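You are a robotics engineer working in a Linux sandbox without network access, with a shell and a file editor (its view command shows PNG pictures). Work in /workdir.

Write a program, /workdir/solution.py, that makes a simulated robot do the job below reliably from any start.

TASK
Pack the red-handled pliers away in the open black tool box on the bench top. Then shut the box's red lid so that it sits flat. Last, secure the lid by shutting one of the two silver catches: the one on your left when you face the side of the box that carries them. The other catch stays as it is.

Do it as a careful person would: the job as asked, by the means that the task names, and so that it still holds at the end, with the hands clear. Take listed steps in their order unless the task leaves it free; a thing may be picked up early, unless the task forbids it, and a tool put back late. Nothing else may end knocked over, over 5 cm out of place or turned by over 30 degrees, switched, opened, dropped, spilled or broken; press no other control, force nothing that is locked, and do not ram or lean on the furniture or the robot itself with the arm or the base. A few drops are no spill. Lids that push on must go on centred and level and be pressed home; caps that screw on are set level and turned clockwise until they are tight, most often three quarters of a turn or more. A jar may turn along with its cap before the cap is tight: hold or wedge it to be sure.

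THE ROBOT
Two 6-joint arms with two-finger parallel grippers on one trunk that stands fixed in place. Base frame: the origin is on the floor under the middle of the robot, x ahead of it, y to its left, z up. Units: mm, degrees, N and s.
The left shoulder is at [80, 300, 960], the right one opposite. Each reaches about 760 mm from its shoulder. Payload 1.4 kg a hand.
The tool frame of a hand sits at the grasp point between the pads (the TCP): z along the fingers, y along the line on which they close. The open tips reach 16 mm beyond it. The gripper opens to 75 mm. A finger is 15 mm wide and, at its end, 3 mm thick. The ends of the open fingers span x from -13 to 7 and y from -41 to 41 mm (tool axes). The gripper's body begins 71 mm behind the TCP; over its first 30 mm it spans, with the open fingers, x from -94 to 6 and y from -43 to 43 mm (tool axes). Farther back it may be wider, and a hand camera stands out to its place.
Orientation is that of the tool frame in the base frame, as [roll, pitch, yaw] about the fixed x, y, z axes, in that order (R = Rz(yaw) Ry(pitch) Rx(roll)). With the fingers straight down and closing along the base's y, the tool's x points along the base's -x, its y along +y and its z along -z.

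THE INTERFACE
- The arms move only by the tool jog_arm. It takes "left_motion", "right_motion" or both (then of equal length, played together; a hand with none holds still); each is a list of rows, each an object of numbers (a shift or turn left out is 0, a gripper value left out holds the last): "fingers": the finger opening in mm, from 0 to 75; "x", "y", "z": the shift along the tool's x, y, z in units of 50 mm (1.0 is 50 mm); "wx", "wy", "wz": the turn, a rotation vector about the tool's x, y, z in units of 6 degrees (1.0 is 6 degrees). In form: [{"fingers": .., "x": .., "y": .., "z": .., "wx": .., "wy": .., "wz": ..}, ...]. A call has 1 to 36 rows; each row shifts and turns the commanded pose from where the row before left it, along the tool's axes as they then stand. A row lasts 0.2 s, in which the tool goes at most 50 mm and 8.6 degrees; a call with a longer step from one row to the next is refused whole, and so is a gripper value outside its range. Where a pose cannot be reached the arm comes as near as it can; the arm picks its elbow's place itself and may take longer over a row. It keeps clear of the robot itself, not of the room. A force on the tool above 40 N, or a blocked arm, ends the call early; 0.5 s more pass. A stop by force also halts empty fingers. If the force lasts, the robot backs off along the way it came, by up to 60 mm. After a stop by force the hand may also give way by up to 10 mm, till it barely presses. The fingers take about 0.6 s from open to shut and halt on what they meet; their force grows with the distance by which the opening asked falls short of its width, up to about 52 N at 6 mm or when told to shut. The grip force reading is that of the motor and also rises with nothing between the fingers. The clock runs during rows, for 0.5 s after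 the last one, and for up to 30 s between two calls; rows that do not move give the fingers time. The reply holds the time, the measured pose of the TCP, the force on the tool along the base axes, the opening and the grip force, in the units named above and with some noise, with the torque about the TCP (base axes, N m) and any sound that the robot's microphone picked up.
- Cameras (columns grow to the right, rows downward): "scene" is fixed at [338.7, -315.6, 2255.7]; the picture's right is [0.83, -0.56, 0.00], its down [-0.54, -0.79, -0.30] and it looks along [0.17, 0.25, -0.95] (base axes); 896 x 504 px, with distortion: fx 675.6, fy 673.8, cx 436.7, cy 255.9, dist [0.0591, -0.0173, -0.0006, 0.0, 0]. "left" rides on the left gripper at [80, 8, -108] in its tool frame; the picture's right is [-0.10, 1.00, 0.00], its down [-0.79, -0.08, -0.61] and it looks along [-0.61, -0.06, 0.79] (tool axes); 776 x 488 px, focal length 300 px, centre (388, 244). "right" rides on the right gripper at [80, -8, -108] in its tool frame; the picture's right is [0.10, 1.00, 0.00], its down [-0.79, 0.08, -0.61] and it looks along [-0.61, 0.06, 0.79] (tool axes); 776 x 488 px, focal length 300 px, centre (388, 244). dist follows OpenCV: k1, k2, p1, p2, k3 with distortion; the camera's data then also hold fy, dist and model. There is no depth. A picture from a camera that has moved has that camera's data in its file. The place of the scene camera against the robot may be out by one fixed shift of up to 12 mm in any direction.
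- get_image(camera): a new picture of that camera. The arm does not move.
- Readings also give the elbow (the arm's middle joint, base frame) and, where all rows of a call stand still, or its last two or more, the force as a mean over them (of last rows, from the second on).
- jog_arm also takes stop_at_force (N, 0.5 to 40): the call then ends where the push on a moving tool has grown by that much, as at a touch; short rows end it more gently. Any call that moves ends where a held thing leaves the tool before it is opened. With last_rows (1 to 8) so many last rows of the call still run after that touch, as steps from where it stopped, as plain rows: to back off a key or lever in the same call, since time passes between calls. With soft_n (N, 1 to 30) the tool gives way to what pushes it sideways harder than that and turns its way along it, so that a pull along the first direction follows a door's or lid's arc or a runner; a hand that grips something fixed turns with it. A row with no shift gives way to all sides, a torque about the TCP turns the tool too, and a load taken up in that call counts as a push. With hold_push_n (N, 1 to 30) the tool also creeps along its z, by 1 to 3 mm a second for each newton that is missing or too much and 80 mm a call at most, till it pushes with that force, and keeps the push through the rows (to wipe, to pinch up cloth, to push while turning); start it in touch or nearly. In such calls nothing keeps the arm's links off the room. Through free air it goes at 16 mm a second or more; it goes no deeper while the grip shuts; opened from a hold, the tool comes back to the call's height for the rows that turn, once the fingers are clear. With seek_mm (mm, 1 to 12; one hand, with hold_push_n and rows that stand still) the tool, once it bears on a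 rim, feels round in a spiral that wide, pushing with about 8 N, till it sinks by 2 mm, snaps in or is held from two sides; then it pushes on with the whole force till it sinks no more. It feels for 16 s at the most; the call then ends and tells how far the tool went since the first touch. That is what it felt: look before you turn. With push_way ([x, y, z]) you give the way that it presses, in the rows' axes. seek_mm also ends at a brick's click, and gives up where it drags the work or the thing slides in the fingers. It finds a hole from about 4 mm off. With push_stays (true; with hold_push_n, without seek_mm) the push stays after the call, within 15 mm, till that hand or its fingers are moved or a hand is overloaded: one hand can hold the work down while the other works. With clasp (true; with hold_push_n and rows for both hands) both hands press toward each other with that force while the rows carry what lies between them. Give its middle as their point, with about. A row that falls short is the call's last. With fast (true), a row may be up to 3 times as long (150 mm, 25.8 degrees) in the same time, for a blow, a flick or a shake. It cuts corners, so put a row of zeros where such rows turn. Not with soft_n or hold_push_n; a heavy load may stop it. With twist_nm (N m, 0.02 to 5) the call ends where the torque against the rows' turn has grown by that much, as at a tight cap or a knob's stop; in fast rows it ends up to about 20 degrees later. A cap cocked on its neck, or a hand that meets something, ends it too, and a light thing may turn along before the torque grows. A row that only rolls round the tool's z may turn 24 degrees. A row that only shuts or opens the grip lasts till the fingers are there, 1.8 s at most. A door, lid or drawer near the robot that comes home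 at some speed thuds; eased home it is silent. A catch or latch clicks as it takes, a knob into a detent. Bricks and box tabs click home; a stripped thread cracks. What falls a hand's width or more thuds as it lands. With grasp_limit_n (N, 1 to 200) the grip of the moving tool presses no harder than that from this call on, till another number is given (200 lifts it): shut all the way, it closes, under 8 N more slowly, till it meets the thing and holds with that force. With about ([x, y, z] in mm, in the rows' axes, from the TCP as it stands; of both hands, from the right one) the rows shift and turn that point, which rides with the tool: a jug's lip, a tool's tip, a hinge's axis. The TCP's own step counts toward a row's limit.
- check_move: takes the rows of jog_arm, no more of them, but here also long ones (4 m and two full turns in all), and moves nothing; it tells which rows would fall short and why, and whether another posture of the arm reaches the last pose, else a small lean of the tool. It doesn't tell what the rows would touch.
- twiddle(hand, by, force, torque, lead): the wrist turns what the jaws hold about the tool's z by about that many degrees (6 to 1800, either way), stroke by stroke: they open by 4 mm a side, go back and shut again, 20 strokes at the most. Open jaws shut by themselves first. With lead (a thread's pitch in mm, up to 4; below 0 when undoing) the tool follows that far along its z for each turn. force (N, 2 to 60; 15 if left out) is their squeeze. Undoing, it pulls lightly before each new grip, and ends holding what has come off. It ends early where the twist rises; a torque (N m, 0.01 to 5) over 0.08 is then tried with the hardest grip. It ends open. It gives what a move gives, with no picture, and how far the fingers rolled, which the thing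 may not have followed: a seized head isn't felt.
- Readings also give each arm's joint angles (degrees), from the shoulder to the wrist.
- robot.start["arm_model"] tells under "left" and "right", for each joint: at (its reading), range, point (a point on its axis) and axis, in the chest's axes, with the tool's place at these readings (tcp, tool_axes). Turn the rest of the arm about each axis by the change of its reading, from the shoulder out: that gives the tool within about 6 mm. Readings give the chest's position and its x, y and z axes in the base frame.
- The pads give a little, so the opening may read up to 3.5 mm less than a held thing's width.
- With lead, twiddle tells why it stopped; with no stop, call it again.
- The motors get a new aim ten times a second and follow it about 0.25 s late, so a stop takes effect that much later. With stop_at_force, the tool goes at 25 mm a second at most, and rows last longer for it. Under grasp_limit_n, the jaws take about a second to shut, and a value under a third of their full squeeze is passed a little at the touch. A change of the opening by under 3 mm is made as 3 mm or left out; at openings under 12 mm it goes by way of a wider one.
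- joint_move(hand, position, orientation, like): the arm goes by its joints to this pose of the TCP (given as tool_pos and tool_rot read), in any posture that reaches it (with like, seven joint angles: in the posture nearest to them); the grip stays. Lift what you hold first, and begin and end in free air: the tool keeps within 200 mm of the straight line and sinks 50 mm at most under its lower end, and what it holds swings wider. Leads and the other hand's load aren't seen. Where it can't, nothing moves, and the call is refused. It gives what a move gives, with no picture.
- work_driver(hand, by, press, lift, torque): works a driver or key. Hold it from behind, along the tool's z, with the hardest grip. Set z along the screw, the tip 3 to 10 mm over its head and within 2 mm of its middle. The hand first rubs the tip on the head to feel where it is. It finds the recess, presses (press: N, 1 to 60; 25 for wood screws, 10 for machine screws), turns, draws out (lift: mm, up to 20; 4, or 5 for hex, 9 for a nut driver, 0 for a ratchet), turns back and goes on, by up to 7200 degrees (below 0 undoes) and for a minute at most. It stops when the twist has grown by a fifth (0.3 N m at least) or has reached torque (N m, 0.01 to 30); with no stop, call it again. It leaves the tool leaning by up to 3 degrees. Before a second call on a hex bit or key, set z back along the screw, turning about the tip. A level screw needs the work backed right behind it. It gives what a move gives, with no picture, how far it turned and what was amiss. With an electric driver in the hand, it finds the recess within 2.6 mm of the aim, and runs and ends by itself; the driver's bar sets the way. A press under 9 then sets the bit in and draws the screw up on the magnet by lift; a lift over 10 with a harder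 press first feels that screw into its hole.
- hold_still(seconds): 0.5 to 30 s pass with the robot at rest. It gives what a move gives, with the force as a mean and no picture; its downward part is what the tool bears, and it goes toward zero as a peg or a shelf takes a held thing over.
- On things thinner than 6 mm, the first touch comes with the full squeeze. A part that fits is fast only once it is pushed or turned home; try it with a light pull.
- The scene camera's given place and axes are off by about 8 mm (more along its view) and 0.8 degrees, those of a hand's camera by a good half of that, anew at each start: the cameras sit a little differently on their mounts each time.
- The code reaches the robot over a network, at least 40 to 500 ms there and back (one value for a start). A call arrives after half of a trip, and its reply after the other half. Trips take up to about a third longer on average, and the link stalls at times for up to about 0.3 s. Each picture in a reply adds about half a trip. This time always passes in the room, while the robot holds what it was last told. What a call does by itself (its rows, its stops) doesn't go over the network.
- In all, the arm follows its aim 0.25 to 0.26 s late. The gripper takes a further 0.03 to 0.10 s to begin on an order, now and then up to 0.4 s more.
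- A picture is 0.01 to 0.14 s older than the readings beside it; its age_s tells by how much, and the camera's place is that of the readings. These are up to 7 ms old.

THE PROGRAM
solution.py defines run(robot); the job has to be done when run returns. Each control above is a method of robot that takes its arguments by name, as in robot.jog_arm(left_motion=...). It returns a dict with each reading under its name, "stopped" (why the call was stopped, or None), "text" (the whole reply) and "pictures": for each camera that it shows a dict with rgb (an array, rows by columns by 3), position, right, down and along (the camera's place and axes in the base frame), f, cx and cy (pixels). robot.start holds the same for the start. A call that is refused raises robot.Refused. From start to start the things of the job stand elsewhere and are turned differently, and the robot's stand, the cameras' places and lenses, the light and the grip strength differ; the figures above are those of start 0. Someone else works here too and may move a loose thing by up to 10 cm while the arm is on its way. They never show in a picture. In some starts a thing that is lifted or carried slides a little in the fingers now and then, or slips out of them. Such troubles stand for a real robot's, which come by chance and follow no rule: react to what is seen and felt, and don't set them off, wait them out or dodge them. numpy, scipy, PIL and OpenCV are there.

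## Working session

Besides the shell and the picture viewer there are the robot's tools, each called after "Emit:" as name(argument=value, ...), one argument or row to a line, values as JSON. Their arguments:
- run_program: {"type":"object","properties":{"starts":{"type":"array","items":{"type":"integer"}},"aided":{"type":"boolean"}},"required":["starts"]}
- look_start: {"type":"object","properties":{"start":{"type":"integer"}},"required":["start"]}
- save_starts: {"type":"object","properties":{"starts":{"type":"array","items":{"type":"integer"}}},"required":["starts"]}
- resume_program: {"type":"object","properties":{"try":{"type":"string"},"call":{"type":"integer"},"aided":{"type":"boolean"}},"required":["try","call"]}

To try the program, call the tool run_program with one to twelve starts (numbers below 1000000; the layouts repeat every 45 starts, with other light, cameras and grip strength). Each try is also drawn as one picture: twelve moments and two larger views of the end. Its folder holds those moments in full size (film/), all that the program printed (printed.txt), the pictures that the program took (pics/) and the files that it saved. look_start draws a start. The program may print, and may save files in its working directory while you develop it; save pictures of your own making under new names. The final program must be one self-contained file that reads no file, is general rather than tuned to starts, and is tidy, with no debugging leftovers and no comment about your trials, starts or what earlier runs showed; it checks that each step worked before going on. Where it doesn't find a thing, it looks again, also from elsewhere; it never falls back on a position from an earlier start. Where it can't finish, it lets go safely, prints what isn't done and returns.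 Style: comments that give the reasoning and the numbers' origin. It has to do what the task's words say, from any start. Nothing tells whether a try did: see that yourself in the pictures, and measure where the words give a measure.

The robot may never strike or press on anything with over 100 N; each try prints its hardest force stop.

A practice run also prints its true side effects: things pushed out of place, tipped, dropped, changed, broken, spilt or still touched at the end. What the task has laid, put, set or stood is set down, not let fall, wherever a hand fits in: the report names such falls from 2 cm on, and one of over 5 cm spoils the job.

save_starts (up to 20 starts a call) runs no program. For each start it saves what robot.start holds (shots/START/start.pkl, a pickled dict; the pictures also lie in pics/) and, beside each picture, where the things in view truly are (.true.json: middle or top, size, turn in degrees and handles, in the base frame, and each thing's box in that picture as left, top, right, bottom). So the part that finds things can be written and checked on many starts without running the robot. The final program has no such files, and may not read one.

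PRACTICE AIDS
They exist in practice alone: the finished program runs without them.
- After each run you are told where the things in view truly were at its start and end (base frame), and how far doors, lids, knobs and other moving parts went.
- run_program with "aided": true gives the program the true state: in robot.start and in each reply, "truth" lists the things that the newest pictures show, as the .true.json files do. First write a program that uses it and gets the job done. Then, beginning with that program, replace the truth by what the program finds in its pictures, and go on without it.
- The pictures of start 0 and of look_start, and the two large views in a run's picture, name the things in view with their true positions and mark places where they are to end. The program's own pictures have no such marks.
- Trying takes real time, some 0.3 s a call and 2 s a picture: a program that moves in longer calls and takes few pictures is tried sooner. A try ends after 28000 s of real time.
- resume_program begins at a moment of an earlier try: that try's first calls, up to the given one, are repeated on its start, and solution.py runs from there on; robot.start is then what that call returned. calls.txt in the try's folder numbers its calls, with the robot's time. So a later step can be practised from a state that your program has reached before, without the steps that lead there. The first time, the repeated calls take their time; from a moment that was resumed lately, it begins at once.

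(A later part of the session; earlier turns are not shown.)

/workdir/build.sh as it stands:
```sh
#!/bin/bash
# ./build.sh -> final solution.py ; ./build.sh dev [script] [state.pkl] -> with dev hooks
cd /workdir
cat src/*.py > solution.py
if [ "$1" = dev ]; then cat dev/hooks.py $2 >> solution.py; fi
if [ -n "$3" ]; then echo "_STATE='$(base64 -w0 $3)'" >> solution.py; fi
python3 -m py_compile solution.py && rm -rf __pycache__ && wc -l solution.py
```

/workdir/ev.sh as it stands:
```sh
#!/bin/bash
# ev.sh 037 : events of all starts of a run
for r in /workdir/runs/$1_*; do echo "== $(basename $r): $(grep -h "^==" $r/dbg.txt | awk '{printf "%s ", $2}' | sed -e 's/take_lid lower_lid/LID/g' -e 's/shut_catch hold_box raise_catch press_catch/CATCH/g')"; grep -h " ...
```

```bash
cd /workdir && ./ev.sh 060 2>&1 | cut -c1-220 | head -80; cat src/7_lid.py
```

```text
== 060_start110: pick_up lay_down LID CATCH 
   #98 ['left']  stopped in row 5 (left hand): the held thing left the tool []
 #52 pliers True (67, 92) tries 16 [693.7  -7.2  42.4] 0 [([711.0, -11.0, 872.0], 43.0)]
== 060_start111: pick_up hand_over lay_down LID CATCH 
   #112 ['left', 'right']  stopped in row 7 (right hand): the arm was blocked ['heard: click']
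 #72 pliers True (63, 92) tries 16 [635.4 100.9 174.8] 0 [([624.0, 105.0, 872.0], 178.0)]
== 060_start112: pick_up hand_over lay_down LID CATCH 
   #114 ['left', 'right']  stopped in row 7 (right hand): the arm was blocked ['heard: click']
 #71 pliers True (58, 92) tries 16 [677.3 194.2 172.6] 0 [([656.0, 185.0, 872.0], 174.0)]
== 060_start163: pick_up lay_down LID CATCH 
 #57 pliers True (71, 92) tries 16 [738.8  38.1 343.7] 0 [([738.0, 32.0, 872.0], -16.0)]
== 060_start182: nudge pick_up lay_down LID CATCH 
   #104 ['left', 'right']  stopped in row 8 (right hand): the arm was blocked ['heard: click']
 #63 pliers True (68, 92) tries 16 [700.9  -5.4 348.8] 0 [([706.0, -25.0, 872.0], -12.0)]
== 060_start199: nudge pick_up hand_over lay_down LID CATCH 
 #82 pliers True (74, 92) tries 8 [ 621.   134.1 -181.9] 1 [([620.0, 133.0, 872.0], 179.0)]
== 060_start200: pick_up pick_up lay_down pick_up lay_down LID CATCH 
   #32 ['right']  stopped in row 11 (right hand): the held thing left the tool []
   #47 ['right']  stopped in row 7 (right hand): the held thing left the tool []
   #126 ['left', 'right']  stopped in row 8 (right hand): the arm was blocked ['heard: click']
 #85 pliers True (69, 92) tries 16 [686.2   2.3  41.9] 0 [([695.0, 4.0, 872.0], 42.0)]


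# ---------------------------------------------------------------- the lid

LID_DEPTH, RAMP = LID_TOP - RIM, 23.0       # on a steeper ramp the lid slides off by itself


def lid_grip(box, plan, angle, back=0.0, ramp=0.0, opening=LID_DEPTH):
    """The tool astride the lid's near end: one pad on its top, one under its rim, the tips 19 mm in.

    The carry bar would be out of reach when the box is turned to the right."""
    y, first, last = np.moveaxis(plan, -1, 0)
    swing = last + (first - last) * angle / LID_OPEN
    return (box @ lid_frame(angle) @ shift(-199, y, RIM) @ turn('y', ramp) @ shift(3 - back, 0, opening / 2)
            @ turn('z', swing) @ turn('y', 90) @ turn('z', 90))


def plan_lid(arm, box):
    others = bench_block(20) + room_blocks(box) + catch_block(box, LEFT_CATCH)

    def score(plan):
        rooms = []
        for angle, *rest in [(LID_OPEN, 55), (LID_OPEN,), (80,), (55,), (25,), (5, 0, RAMP, OPEN), (5, 45, RAMP, OPEN)]:
            q, room = arm.reach(lid_grip(box, plan, angle, *rest))
            balls = arm.balls(q, OPEN)
            rooms += [room, clearance(balls, others),
                      clearance(balls, lid_block(box, angle) + body_blocks(box), BEYOND_FINGERS)]
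        return np.minimum(least(*rooms), 35) - 0.1 * np.abs(plan[:, 1:]).sum(1) - 0.05 * np.abs(plan[:, 0] + 50)

    return maximise(score, (-65, -40, -40), (-10, 40, 40), 150)[0]


def take_lid(arms):
    plan = plan_lid(arms.arm('left'), arms.box)
    arms.grip('left', OPEN)
    arms.travel('left', lid_grip(arms.box, plan, LID_OPEN, 55))
    if not arms.box_stayed('left'):
        raise Trouble('the box was moved')
    arms.place('left', lid_grip(arms.box, plan, LID_OPEN, 35))
    arms.line('left', lid_grip(arms.box, plan, LID_OPEN))
    if abs(arms.grip('left', 0, 10) - LID_DEPTH) > 9:
        raise Trouble('the hand got no hold on the lid')
    return plan


def lid_load(box, angle):
    """The force that bears the lid at that grip, going by the arm's sag under it. It is in balance at 70 degrees."""
    return 3.2 * np.cos(np.radians(np.asarray(angle)[..., None] + 20)) * (box @ lid_frame(angle))[..., :3, 2]


def lower_lid(arms, plan):
    """Lead the lid down until the lower finger is just above the rim, and draw that finger out.

    A level pad grips so well that it would drag the box along. Pitched down, it is a ramp."""
    angles = np.linspace(LID_OPEN, 22, 17)
    path, loads = arms.arm('left').joints(lid_grip(arms.box, plan, angles)), lid_load(arms.box, angles)
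    for _ in range(3):      # after a stop, on from where the hand has got to
        reached = length(path - arms.angles('left')).argmin()
        if arms.follow('left', path[reached:], 12, loads[reached:]) or arms.opening('left') < 10:
            break
    if arms.opening('left') < 10 or length(path - arms.angles('left')).argmin() < len(path) - 3:
        raise Trouble('the lid could not be led down')
    arms.grip('left', OPEN)
    for angle in (10, 13, 16):      # the lid's weight bends the fingers down by 2 or 3 degrees of these
        arms.line('left', lid_grip(arms.box, plan, angle, 0, RAMP, OPEN), 8, lid_load(arms.box, angle))
        arms.settle('left', lid_grip(arms.box, plan, angle, 0, RAMP, OPEN), 4)
        arms.line('left', lid_grip(arms.box, plan, angle, 45, RAMP, OPEN), 8, lid_load(arms.box, angle))
        if arms.grip('left', 0, 10) < 10:       # the fingers meet: they are out
            arms.lid = 0
            return
        arms.grip('left', OPEN)
    raise Trouble('a finger does not come out from under the lid')


def see_lid(arms):
    """Find out whether the lid is shut, ajar or open, by which outline fits a close view of the box's near end."""
    arms.belief = arms.belief.loosen(BOX, (8, 8, 2))
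    for eye in ((-420, 120, 330), (-380, 260, 300), (-400, 0, 400)):
        arms.view_from('left', *carry(arms.box, [(-130, 0, 120), eye]))
        if arms.fit_lid('left'):
            return arms.lid
    raise Trouble('the lid cannot be made out')


def shut_lid(arms):
    if see_lid(arms) == LID_OPEN:
        lower_lid(arms, take_lid(arms))
        see_lid(arms)
    if arms.lid != 0:
        raise Trouble('the lid does not lie flat')
    arms.clicked = False        # only what is heard from now on can be the catch


# ---------------------------------------------------------------- the catch
# The catch takes up to 40 N to click home, but the box slides under a few. So the left hand
# pushes back just as hard from behind, and a little downward, which adds to the bench's friction.

HOLD_WAY, SEAT_PUSH, SEAT_OPENING = np.array([0, -0.87, -0.5]), np.array([0, -2.0, -4.0]), 50.0
CATCH_TAB = 63.0        # from the pivot; the catch ends at 70
MOST_PUSH = 34.0        # the robot stops at a reading of 40 N, and the joints' friction adds to that


def shut_box_blocks(box):
    return bench_block(20) + room_blocks(box) + body_blocks(box) + lid_block(box, 0)


def seat(box, plan):
    """The tool astride the lid's back edge, one fingertip on its top and one on its back, where neither can slip."""
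    x, slant, lean = np.moveaxis(plan, -1, 0)
    half, angle = SEAT_OPENING / 2, np.radians(slant)
    between_tips = shift(x, HINGE[0] - half * np.cos(angle), LID_TOP - half * np.sin(angle))
    return box @ between_tips @ turn('x', -slant) @ turn('y', -lean) @ DOWN @ shift(z=-16)


def plan_hold(arm, box):
    """A stiff posture for the left hand, about opposite the catch."""
    others, force = shut_box_blocks(box) + lid_fittings(box, 0), MOST_PUSH * box[:3, :3] @ HOLD_WAY

    def score(plan):
        rooms = []
        for back in (45, 0):
            q, room = arm.reach(seat(box, plan) @ shift(z=-back))
            balls = arm.balls(q, SEAT_OPENING)
            rooms += [room - 5, clearance(balls, others, BEYOND_FINGERS),
                      20 + 2 * clearance(balls, others, BEYOND_TIPS)]
        bend = arm.give(q, force)
        return least(*rooms, 15 + joint_room(q + bend), 20) - 0.5 * length(bend) - 0.1 * np.abs(plan[:, 0] - LEFT_CATCH)

    return maximise(score, (-170, 25, -20), (-100, 50, 65), 200)[0]


def hold_box(arms):
    plan = plan_hold(arms.arm('left'), arms.box)
    arms.grip('left', SEAT_OPENING)
    arms.travel('left', seat(arms.box, plan) @ shift(z=-45))
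    if not arms.box_stayed('left'):
        raise Trouble('the box was moved')
    arms.place('left', seat(arms.box, plan) @ shift(z=-10), 3)
    arms.line('left', seat(arms.box, plan), 8, arms.box[:3, :3] @ SEAT_PUSH)
    if length(difference(seat(arms.box, plan), arms.tool('left'))[1:3]) > 15:
        raise Trouble('the lid is not felt where it would lie if it were flat')


def catch_touch(box, plan, angle, depth=0.0, radius=46.0):
    """The tool with its shut fingertips on the catch's outer face, while that stands at this angle."""
    heading, tilt, roll, last_heading, last_tilt = np.moveaxis(plan, -1, 0)
    share = np.clip(angle / CATCH_OPEN, 0, 1)
    place = carry(catch_frame(LEFT_CATCH, angle), [(0, depth - 15 - TIP_RADIUS, radius)])[0]
    tip = pointing(place, last_heading + share * (heading - last_heading), last_tilt + share * (tilt - last_tilt), roll)
    return box @ tip @ inverse(TIP)


def plan_catch(arm, box, others):
    def score(plan):
        rooms = []
        for angle, depth, back in [(90, -20, 60), (90, -20, 0), (60, 0, 0), (30, 0, 0), (0, 0, 50), (0, 0, 0)]:
            q, room = arm.reach(catch_touch(box, plan, angle, depth) @ shift(z=-back))
            balls = arm.balls(q, 0)
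            rooms += [room, 10 + clearance(balls, others),
                      10 + 2 * clearance(balls, catch_block(box, LEFT_CATCH, angle), BEYOND_TIPS)]
        bend = arm.give(q, MOST_PUSH * box[:3, 1])
        square_on = catch_touch(box, plan, 0)[:, :3, 2] @ box[:3, 1]
        sidelong = np.maximum(50 - plan[:, 0], 0)       # to come in along the box's side is only for want of reach
        return least(*rooms, 15 + joint_room(q + bend), 25) + 40 * square_on - length(bend) - 0.1 * sidelong

    # The camera can stand out to either side of the hand, and the cases lie too far apart for one search.
    tries = [maximise(score, (heading, 50, roll - 90, 30, 50), (heading + 50, 95, roll + 90, 100, 95), 120)
             for heading, roll in ((50, -90), (50, 90), (15, 90))]
    return max(tries, key=lambda found: found[1])[0]


def raise_catch(arms, plan):
    """From below, the right fingertips swing the catch up against its keeper. Its pivot's friction keeps it there."""
    arms.grip('right', 0)
    arms.travel('right', catch_touch(arms.box, plan, CATCH_OPEN, -20) @ shift(z=-60))
    arms.look('right')
    arms.line('right', catch_touch(arms.box, plan, CATCH_OPEN, -20))
    arc = np.stack([catch_touch(arms.box, plan, angle) for angle in np.linspace(CATCH_OPEN, 4, 13)])
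    arms.follow('right', arms.arm('right').joints(arc), 8)
    arms.line('right', catch_touch(arms.box, plan, 4, -14))


def press_catch(arms, plan):
    """Push on the catch's free end, harder each time, until it clicks."""
    way, touch, aim = arms.box[:3, 1], catch_touch(arms.box, plan, 4, -3, CATCH_TAB), CATCH_TAB
    for _ in range(4):      # leverage counts, so a touch that comes out low or high is made again
        arms.line('right', catch_touch(arms.box, plan, 4, -16, aim))
        arms.line('right', catch_touch(arms.box, plan, 4, -3, aim), 5, 1.5 * way)
        miss = (touch - arms.tool('right'))[2, 3]
        if abs(miss) < 2.5:
            break
        aim += 0.8 * miss
    arms.follow('right', [arms.angles('right')], 8, 5 * way)
    for push in (15, 21, MOST_PUSH):
        if arms.clicked or arms.distance('right', touch) > 25:
            break
        if not arms.squeeze({'left': arms.box[:3, :3] @ (push * HOLD_WAY - SEAT_PUSH), 'right': (push - 5) * way}):
            break


def shut_catch(arms):
    if not arms.clicked:
        hold_box(arms)
        others = shut_box_blocks(arms.box) + catch_block(arms.box, RIGHT_CATCH)
        plan = plan_catch(arms.arm('right'), arms.box, others + arms.arm('left').blocks(arms.angles('left')))
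        raise_catch(arms, plan)
        press_catch(arms, plan)
    if not arms.clicked:
        raise Trouble('the catch did not click home')
```

View /workdir/runs/060_start110/film.png

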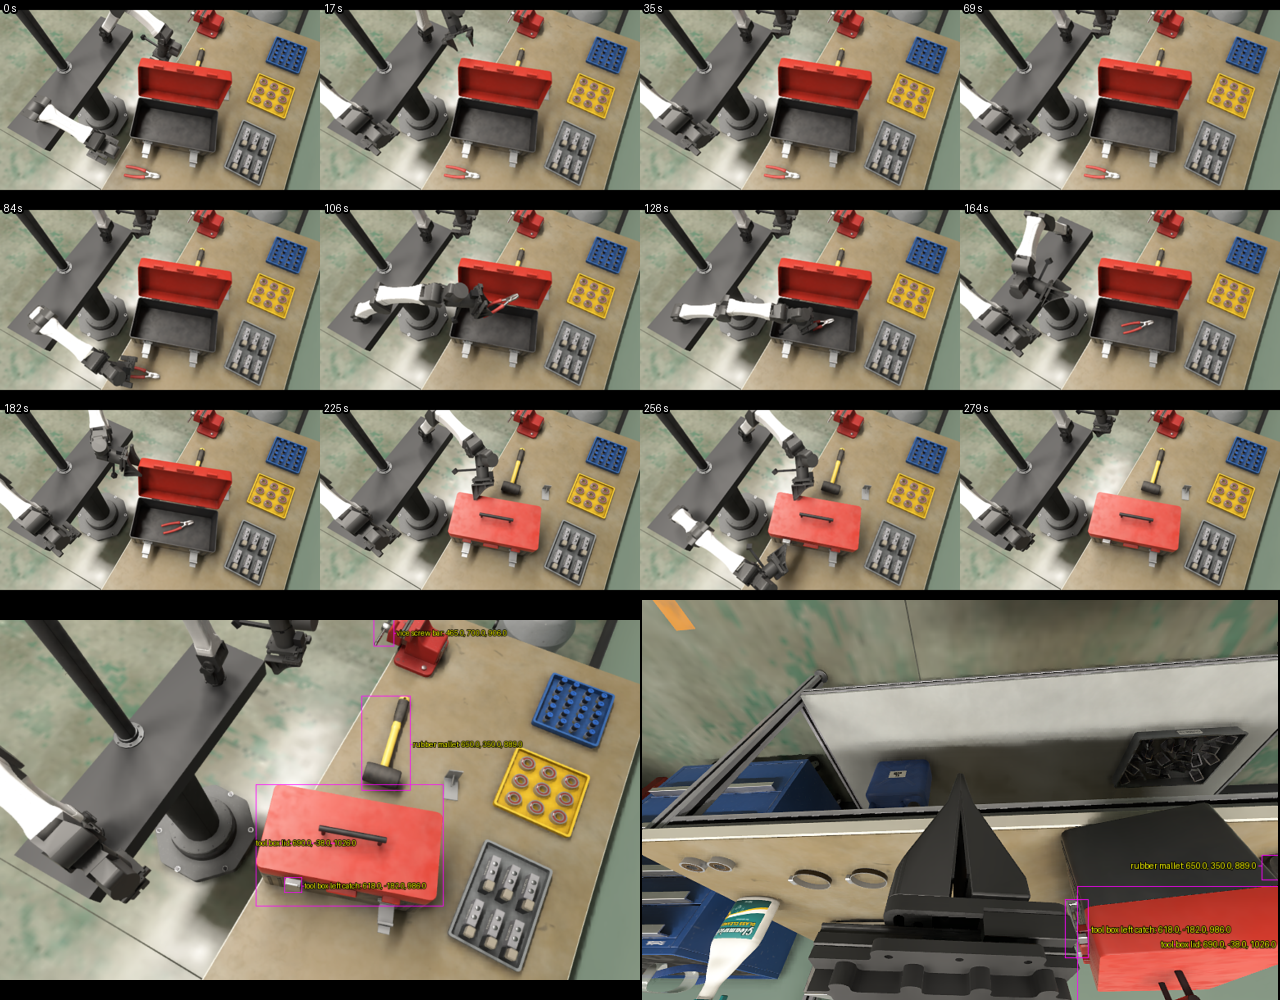

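```bash
cd /workdir && cp -r src old/src_060 && ./build.sh && awk 'length>120' solution.py | wc -l; grep -n -i -E "truth|debug|dbg|trial|start [0-9]|run [0-9]|open\(|pickle|TODO" solution.py; sed -n 1,420p solution.py
```

```text
1857 solution.py
0
"""Pack the red-handled pliers in the tool box, shut its lid and shut its left catch.

1. The scene camera finds the box roughly. Each hand's camera then views it from several sides,
   which tells how far that soft arm truly is from where its motors read it.
2. The right hand picks up the pliers, after swinging them round if it cannot close across them as they lie.
   It lays them on the box's floor, or passes them to the left hand where only that one reaches.
3. The left hand takes the lid by its near end and leads it down.
4. The left hand braces the box from behind while the right fingertips raise the catch and press it home.

Each step checks its result by sight, by the grip's width or by the catch's click, and is taken up again if it failed.
"""
import contextlib
import itertools

import cv2
import numpy as np
from scipy import ndimage
from scipy.spatial.transform import Rotation


class Trouble(Exception):
    """A step cannot be finished; the text says what is wrong."""


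# ---------------------------------------------------------------- geometry
# Poses are 4 x 4 matrices in mm, angles are degrees. All of these helpers take
# stacks of values, so that a planner can judge thousands of poses at once.

def shift(x=0.0, y=0.0, z=0.0):
    xyz = np.stack(np.broadcast_arrays(x, y, z), -1)
    pose = np.tile(np.eye(4), xyz.shape[:-1] + (1, 1))
    pose[..., :3, 3] = xyz
    return pose


def turn(axis, degrees):
    angle = np.radians(degrees)
    j, k = {'x': (1, 2), 'y': (2, 0), 'z': (0, 1)}[axis]
    pose = np.tile(np.eye(4), np.shape(angle) + (1, 1))
    pose[..., j, j] = pose[..., k, k] = np.cos(angle)
    pose[..., k, j], pose[..., j, k] = np.sin(angle), -np.sin(angle)
    return pose


def displacement(d):
    """The pose for six numbers: a shift and a rotation vector."""
    d = np.asarray(d, float)
    pose = shift(d[..., 0], d[..., 1], d[..., 2])
    rotation = Rotation.from_rotvec(d[..., 3:].reshape(-1, 3), degrees=True)
    pose[..., :3, :3] = rotation.as_matrix().reshape(d.shape[:-1] + (3, 3))
    return pose


def difference(a, b):
    """The displacement that leads from pose a to pose b, in a's axes."""
    step = inverse(a) @ b
    return np.concatenate([step[..., :3, 3], Rotation.from_matrix(step[..., :3, :3]).as_rotvec(degrees=True)], -1)


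def inverse(pose):
    return np.linalg.inv(pose)


def carry(pose, points):
    """Points (n x 3) of a frame, as seen from outside that frame."""
    return np.asarray(points) @ np.swapaxes(pose[..., :3, :3], -1, -2) + pose[..., None, :3, 3]


def length(v):
    return np.linalg.norm(v, axis=-1)


def unit(v):
    return v / (length(v)[..., None] + 1e-9)


def least(*values):
    return np.min(np.broadcast_arrays(*values), axis=0)


def slopes(function, x, step=0.05):
    """Numerical derivatives of a function, one for each entry of x, in the last axis."""
    base = function(x)
    return np.stack([(function(x + e) - base) / step for e in np.eye(len(x)) * step], -1)


def maximise(score, low, high, count=250, rounds=10):
    """Search a box of parameters: sample it, then resample ever closer round the best."""
    rng = np.random.default_rng(0)
    low, high = np.array(low, float), np.array(high, float)
    x = np.vstack([(low + high) / 2, rng.uniform(low, high, (count * 5, len(low)))])
    value = np.concatenate([score(part) for part in np.array_split(x, 5)])
    for i in range(rounds):
        best = np.argsort(-value)[:16]
        spread = 0.12 * 0.7 ** i * (high - low) * rng.normal(size=(count, len(low)))
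        new = np.clip(x[rng.choice(best, count)] + spread, low, high)
        x, value = np.vstack([x[best], new]), np.concatenate([value[best], score(new)])
    return x[value.argmax()], value.max()


# ---------------------------------------------------------------- the arms
# Link lengths and joint ranges are those of robot.start["arm_model"], without
# its idle third entry. The left arm is the mirror image of the right one.

SIDE = {'left': 1, 'right': -1}
OTHER = {'left': 'right', 'right': 'left'}
JOINT_LOW = np.array([-148, -88, 2, -88, 2, -118.0])
JOINT_HIGH = np.array([173, 118, 175, 88, 178, 118.0])
UPPER_ARM, FOREARM, FOREARM_ANGLE = 264.0, np.hypot(245, 60), np.degrees(np.arctan2(60, 245))
WRIST_TO_TCP = shift(44, 0, 166.3)
STIFFNESS = np.array([80, 80, 80, 10, 10, 10.0])    # N m/rad, from the joints' give under a known push
OPEN = 75.0
DOWN = turn('y', 180)                               # fingers down, camera toward the robot
TIP, TIP_RADIUS = shift(z=11), 5.0                  # the shut fingers' end, taken as a ball
WRIST_BALLS = np.array([(-58, 0, 0, 34), (-80, 0, 0, 34), (0, 0, -74, 42), (-40, 0, -45, 28)], float)
FOREARM_BALLS = np.array([(-x, 0, 0, 36) for x in (50, 100, 150, 200, 250)], float)
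# Which of an arm's balls count, where part of the hand is meant to touch something.
BEYOND_TIPS, BEYOND_FINGERS = np.r_[6:15, 21:56], np.r_[30:56]


def joint_room(q):
    """A degree counts as 3 mm; 3 degrees are kept for the joints' unknown offsets."""
    return 3 * (np.minimum(q - JOINT_LOW, JOINT_HIGH - q).min(-1) - 3)


class Arm:
    """The motion and the bulk of one arm, whose shoulder stands so many mm off its nominal place."""

    def __init__(self, hand, off=(0, 0, 0)):
        self.side = SIDE[hand]
        self.shoulder = shift(*np.add((60, 300 * self.side, 960), off))

    def links(self, q):
        """The frames of the forearm's end, the wrist and the tool for joint angles q."""
        q, s = np.moveaxis(np.asarray(q, float), -1, 0), -self.side
        forearm = (self.shoulder @ turn('z', s * q[0]) @ shift(x=20) @ turn('y', q[1])
                   @ shift(z=UPPER_ARM) @ turn('y', q[2] - 90) @ shift(245, 0, 60))
        wrist = forearm @ turn('y', q[3] + 90) @ shift(z=74)
        return forearm, wrist, wrist @ turn('x', s * (q[4] - 90)) @ turn('z', s * q[5]) @ WRIST_TO_TCP

    def tool(self, q):
        return self.links(q)[2]

    def reach(self, tool):
        """Joint angles for a tool pose, and the room left to the arm's limits (about mm; below 0: none)."""
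        s = -self.side
        wrist = inverse(self.shoulder) @ tool @ inverse(WRIST_TO_TCP)
        heading = np.degrees(np.arctan2(wrist[..., 1, 3], wrist[..., 0, 3]))
        wrist = turn('z', -heading) @ wrist
        pitch = np.arctan2(wrist[..., 0, 2], wrist[..., 2, 2])
        rest = turn('y', -np.degrees(pitch)) @ wrist
        ahead, up = wrist[..., 0, 3] - 20 - 74 * np.sin(pitch), wrist[..., 2, 3] - 74 * np.cos(pitch)
        span = np.hypot(ahead, up)
        bend = np.arccos(np.clip((span ** 2 - UPPER_ARM ** 2 - FOREARM ** 2) / (2 * UPPER_ARM * FOREARM), -1, 1))
        q2 = np.degrees(np.arctan2(ahead, up) - np.arctan2(FOREARM * np.sin(bend), UPPER_ARM + FOREARM * np.cos(bend)))
        q3 = np.degrees(bend) + FOREARM_ANGLE
        q4 = (np.degrees(pitch) - q2 - q3 + 180) % 360 - 180
        q5 = 90 + s * np.degrees(np.arctan2(-rest[..., 1, 2], rest[..., 2, 2]))
        q6 = s * np.degrees(np.arctan2(-rest[..., 0, 1], rest[..., 0, 0]))
        q = np.stack([s * heading, q2, q3, q4, q5, q6], -1)
        # In the last 2.5 mm of stretch (11 degrees of bend) the elbow's friction alone reads as a force of 40 N.
        return q, least(4 * (UPPER_ARM + FOREARM - 2.5 - span), joint_room(q))

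    def joints(self, tool):
        return self.reach(tool)[0]

    def bearing(self, place):
        """The heading from the shoulder to a place."""
        return np.degrees(np.arctan2(place[..., 1] - self.shoulder[1, 3], place[..., 0] - self.shoulder[0, 3]))

    def give(self, q, force):
        """How far beyond q the soft joints must be aimed for the TCP to push with this force."""
        here, there = self.tool(q)[..., None, :3, 3], self.tool(q[..., None, :] + 0.05 * np.eye(6))[..., :3, 3]
        return np.degrees((there - here) @ force / (1000 * np.radians(0.05)) / STIFFNESS)

    def parts(self, q, opening):
        """The arm as convex groups of balls, (centres, radii) for each, from its data sheet and its side views."""
        sections = [(13, -6, 4, 4), (0, -10, 4, 6), (-15, -22, 3, 9),
                    (-30, -40, 1, 13), (-45, -60, -2, 18), (-60, -76, -6, 24)]
        fingers = [[(x, side * (opening + thick) / 2, z, thick / 2)
                    for z, back, front, thick in sections for x in np.linspace(back, front, 2 if z > -20 else 3)]
                   for side in (-1, 1)]
        rail = [(x, y, -80, 14) for x in (-80, -44, -8) for y in (-36, 0, 36)]
        motors = [(-44, 0, z, 32) for z in (-112, -145, -178)] + [(-82, 0, -100, 16)]
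        camera = [(86, 8 * self.side, -116, 18)] + [(x, 6 * self.side, -115, 7) for x in (10, 35, 58)]
        forearm, wrist, tool = self.links(q)
        groups = [(tool, np.array(part, float)) for part in fingers + [rail, motors, camera]]
        groups += [(wrist, WRIST_BALLS), (forearm, FOREARM_BALLS)]
        return [(carry(frame, part[:, :3]), part[:, 3]) for frame, part in groups]

    def balls(self, q, opening, load=None):
        """All balls of the arm, and after them those of the pliers if it holds them in the pose load."""
        centres, radii = zip(*self.parts(q, opening), *([] if load is None else [pliers_balls(self.tool(q) @ load)]))
        return np.concatenate(centres, -2), np.concatenate(radii)

    def blocks(self, q):
        """The arm as an obstacle to the other one."""
        forearm, wrist, tool = self.links(q)
        return [(tool, (-30, -45, -30), (8, 45, 16)), (tool, (-94, -62, -100), (8, 62, -30)),
                (tool, (-76, -32, -210), (-12, 32, -100)), (tool, (0, -26, -134), (104, 26, -98)),
                (wrist, (-114, -40, -116), (42, 40, 34)), (forearm, (-290, -40, -60), (40, 40, 40))]


# ---------------------------------------------------------------- the things
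# Sizes were measured in calibrated pictures. The box's frame has its origin on the
# bench under its middle, x along the box away from the robot and y toward the hinge.

BENCH, BENCH_EDGE = 860.0, 530.0                    # its top, and the farthest that its front edge lies
BOX_FLOOR, RIM, LID_TOP = 3.0, 123.0, 178.0
HINGE, LID_OPEN = (106.0, RIM), 105.0
# The catches are on the -y side. Facing that side one looks along +y, with -x on one's left.
LEFT_CATCH, RIGHT_CATCH, CATCH_OPEN = -112.0, 112.0, 90.0


def lid_frame(angle):
    """Carries points of the shut lid to where they are at this opening angle."""
    return shift(0, *HINGE) @ turn('x', -angle) @ inverse(shift(0, *HINGE))


def catch_frame(x, angle):
    """Origin on the pivot; the plate runs 70 mm along z, with its outer face at y = -15."""
    return shift(x, -108, 91) @ turn('x', angle)


# The pliers' frame has x toward the head, y across the handles, and its origin at their middle.
PLIERS_HEIGHT = 8.0                                 # of that origin, when they lie flat
PIVOT, PLIERS_CENTRE = 46.0, 10.0                   # the x of the rivet, and of their centre of mass
PLIERS_WEIGHT = np.array([0, 0, 2.0])               # N, going by the arm's sag
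PLIERS_BALLS = np.array([(x, side * y, 0, 7) for side in (-1, 1) for x, y in
                         ((-80, 20), (-58, 21), (-36, 20), (-14, 19), (8, 15), (34, 6), (56, 5), (79, 1))], float)


def spread_out(points, spread):
    """Where points of the shut pliers are when the handles stand open by this angle."""
    x, y = points[:, 0] - PIVOT, points[:, 1]
    angle = np.radians(np.asarray(spread)[..., None] / 2) * np.sign(x * y)
    cos, sin = np.cos(angle), np.sin(angle)
    return np.stack(np.broadcast_arrays(PIVOT + x * cos - y * sin, x * sin + y * cos, points[:, 2]), -1)


def pliers_balls(pose, spread=0.0):
    return carry(pose, spread_out(PLIERS_BALLS[:, :3], spread)), PLIERS_BALLS[:, 3]


def pliers_width(x, spread=0.0):
    shut = np.interp(x, [-86, -40, -10, 12, 32, 70, 86], [53, 54, 50, 44, 24, 24, 13])
    return shut + np.abs(x - PIVOT) * np.radians(spread)


# ---------------------------------------------------------------- clearance
# An obstacle is a block: (frame, low corner, high corner).

def block_distance(points, frame, low, high):
    low, high = np.array(low, np.float32), np.array(high, np.float32)
    local = carry(inverse(frame).astype(np.float32), points)
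    x, y, z = (np.abs(local[..., i] - (low[i] + high[i]) / 2) - (high[i] - low[i]) / 2 for i in range(3))
    outside = np.sqrt(np.maximum(x, 0) ** 2 + np.maximum(y, 0) ** 2 + np.maximum(z, 0) ** 2)
    return outside + np.minimum(np.maximum(np.maximum(x, y), z), 0)


def clearance(balls, blocks, which=slice(None)):
    centres, radii = balls[0][..., which, :].astype(np.float32), balls[1][which]
    return least(*[(block_distance(centres, *block) - radii).min(-1) for block in blocks])


def gap(balls, others):
    a, b = balls[0].astype(np.float32), others[0].astype(np.float32)
    square = (a * a).sum(-1)[..., None] + (b * b).sum(-1)[..., None, :] - 2 * a @ np.swapaxes(b, -1, -2)
    return (np.sqrt(np.maximum(square, 0)) - (balls[1][:, None] + others[1]).astype(np.float32)).min((-1, -2))


def bench_block(layer=0):
    return [(np.eye(4), (470, -1200, 700), (1300, 1200, BENCH + layer))]


def room_blocks(box):
    """The robot's trunk and mast, and room kept free for what else stands on the bench."""
    base = np.eye(4)
    return [(base, (-150, -450, 0), (150, 450, 890)), (base, (-150, -60, 0), (40, 60, 2000)),
            (base, (870, -1200, BENCH), (1300, 1200, 1120)), (base, (380, 590, BENCH), (900, 1200, 1010)),
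            (base, (470, -1200, BENCH), (900, -680, 1120)), (box, (-260, 104, 0), (400, 600, 62))]


def body_blocks(box):
    return [(box, (-200, -104, 0), (-196, 104, RIM)), (box, (196, -104, 0), (200, 104, RIM)),
            (box, (-200, -104, 0), (200, -100, RIM)), (box, (-200, 100, 0), (200, 104, RIM))]


def solid_box(box):
    return [(box, (-200, -104, 0), (200, 104, RIM))]


def lid_block(box, angle):
    return [(box @ lid_frame(angle), (-200, -104, RIM), (200, 104, LID_TOP))]


def lid_fittings(box, angle):
    """The carry bar, and the keepers and lip on the lid's free edge."""
    frame = box @ lid_frame(angle)
    return [(frame, (-76, -8, LID_TOP), (76, 8, 220)), (frame, (-132, -120, RIM), (132, -104, RIM + 16))]


def catch_block(box, x, angle=CATCH_OPEN):
    return [(box @ catch_frame(x, angle), (-18, -15, 0), (18, 1, 70))]


# ---------------------------------------------------------------- pictures

DARK, RED, GREY = 0, 1, 2


def given_pose(picture):
    pose = shift(*picture['position'])
    axes = np.column_stack([picture['right'], picture['down'], picture['along']])
    pose[:3, :3] = Rotation.from_matrix(axes).as_matrix()
    return pose


class View:
    """A picture, with maps of its darkness, redness and greyness and of where the robot hides things."""

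    def __init__(self, picture):
        self.given = given_pose(picture)
        self.pose = self.given
        self.focal = np.array([picture['f'], picture.get('fy', picture['f'])], float)
        self.centre = np.array([picture['cx'], picture['cy']], float)
        self.distortion = np.array(picture.get('dist', np.zeros(5)), float)
        self.rgb = cv2.GaussianBlur(np.asarray(picture['rgb'], np.float32), (0, 0), 0.7)
        red, green, blue = np.moveaxis(self.rgb, -1, 0)
        # The maps are ratios, so the exposure drops out. The wooden bench stays under
        # a redness of about 0.12; the lid and the handles lie near 0.4.
        redness = np.clip(((red - green) / (red + green + 15) - 0.12) / 0.3, 0, 1)
        self.maps = np.stack([-np.log(red + 15), redness, 2 * (blue - red) / (blue + red + 15)])
        self.hidden = np.zeros(red.shape, np.uint8)

    def pixels(self, points):
        """Pixels of points that are given in the camera's frame."""
        k1, k2, p1, p2, k3 = self.distortion
        x, y = np.moveaxis(np.clip(points[..., :2] / np.maximum(points[..., 2:], 5), -3, 3), -1, 0)
        r2 = np.minimum(x * x + y * y, 2)
        gain = 1 + k1 * r2 + k2 * r2 ** 2 + k3 * r2 ** 3
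        bent = [x * gain + 2 * p1 * x * y + p2 * (r2 + 2 * x * x), y * gain + 2 * p2 * x * y + p1 * (r2 + 2 * y * y)]
        return np.stack(bent, -1) * self.focal + self.centre

    def project(self, points):
        return self.pixels(carry(inverse(self.pose), points))

    def on_level(self, pixels, height):
        """Where the rays of these pixels meet a level plane."""
        matrix = np.array([[self.focal[0], 0, self.centre[0]], [0, self.focal[1], self.centre[1]], [0, 0, 1]])
        flat = cv2.undistortPoints(np.asarray(pixels, float).reshape(-1, 1, 2), matrix, self.distortion)[:, 0]
        rays = np.c_[flat, np.ones(len(flat))] @ self.pose[:3, :3].T
        return self.pose[:3, 3] + rays * (height - self.pose[2, 3]) / np.minimum(rays[:, 2:], -1e-3)

    def hide(self, points, margin):
        """Mark the convex hull of these points, and so many pixels round it, as hidden."""
        local = carry(inverse(self.pose), points)
        local = local[local[:, 2] > 15]
        if len(local) > 2:
            hull = cv2.convexHull(self.pixels(local).astype(np.int32))
            cv2.fillConvexPoly(self.hidden, hull, 1)
            cv2.polylines(self.hidden, [hull], True, 1, 2 * margin)

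    def hide_balls(self, centres, radii, margin):
        spokes = np.vstack([np.eye(3), -np.eye(3), 0.58 * corners((-1, -1, -1), (1, 1, 1))])
        self.hide((centres[:, None] + radii[:, None, None] * spokes).reshape(-1, 3), margin)

    def shows(self, pixels):
        rows, columns = self.hidden.shape
        inside = ((pixels > 3) & (pixels < (columns - 4, rows - 4))).all(-1)
        column, row = np.moveaxis(np.where(inside[..., None], pixels, 0).astype(int), -1, 0)
        return inside & (self.hidden[row, column] == 0)


def corners(low, high):
    return np.array([(x, y, z) for x in (low[0], high[0]) for y in (low[1], high[1]) for z in (low[2], high[2])], float)


def sample(maps, kind, pixels):
    where = [np.broadcast_to(kind, pixels.shape[:-1]), pixels[..., 1], pixels[..., 0]]
    return ndimage.map_coordinates(maps, where, order=1, mode='nearest')


def behind(eye, points, frame, low, high):
    """Which points a block hides from the eye."""
    eye, points = carry(inverse(frame), eye[None]), carry(inverse(frame), points)
    ray = points - eye + 1e-9
    a, b = (np.array(low) - eye) / ray, (np.array(high) - eye) / ray
    return np.maximum(np.minimum(a, b).max(-1), 0) < np.minimum(np.maximum(a, b).min(-1), 1)


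def shell_edges(bottom, top, wider=0.0):
    """Points on the edges of the box's rounded 400 x 208 shell: (place, direction, two face normals)."""
    radius, up = 14, np.array([0, 0, 1.0])
    angles = np.radians(np.concatenate([90 * k + np.linspace(0, 90, 5) for k in range(4)]))
    ring = np.repeat([(1, 1, 0), (-1, 1, 0), (-1, -1, 0), (1, -1, 0)], 5, 0) * (199 - radius, 103.5 + wider - radius, 0)
    ring = ring + radius * np.c_[np.cos(angles), np.sin(angles), 0 * angles] + (0, wider, 0)
    sides = unit(np.cross(np.roll(ring, -1, 0) - ring, up))
    edges = []
    for i, (a, b) in enumerate(zip(ring, np.roll(ring, -1, 0))):
        for start, end, face in ((a + bottom * up, b + bottom * up, -up), (a + top * up, b + top * up, up),
                                 (a + bottom * up, a + top * up, sides[i - 1])):
            count = int(round(length(end - start) / 10))
            edges += [(start + (end - start) * (k + 0.5) / count, unit(end - start), sides[i], face)
                      for k in range(count)]
    return np.array(edges)


BODY_EDGES, LID_EDGES = shell_edges(1.3, RIM - 0.8), shell_edges(RIM, LID_TOP - 0.3, 1.2)
# The keepers and a lip break the lid's free edge, so that stretch is left out.
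LID_EDGES = LID_EDGES[(np.abs(LID_EDGES[:, 0] - (0, -104, RIM)) > (140, 2, 2)).any(1)]


def box_outline(eye, lid_angle):
    """The outlines of the dark body and the red lid, as seen from a point of the box's frame.

    An outline is (points, unit vectors that lead out of it, the map in which it shows)."""
    body = (np.eye(4), (-198, -102, 2), (198, 102, RIM - 2))
    lid = (lid_frame(lid_angle), (-198, -102, RIM + 2), (198, 102, LID_TOP - 2))
    parts = []
```

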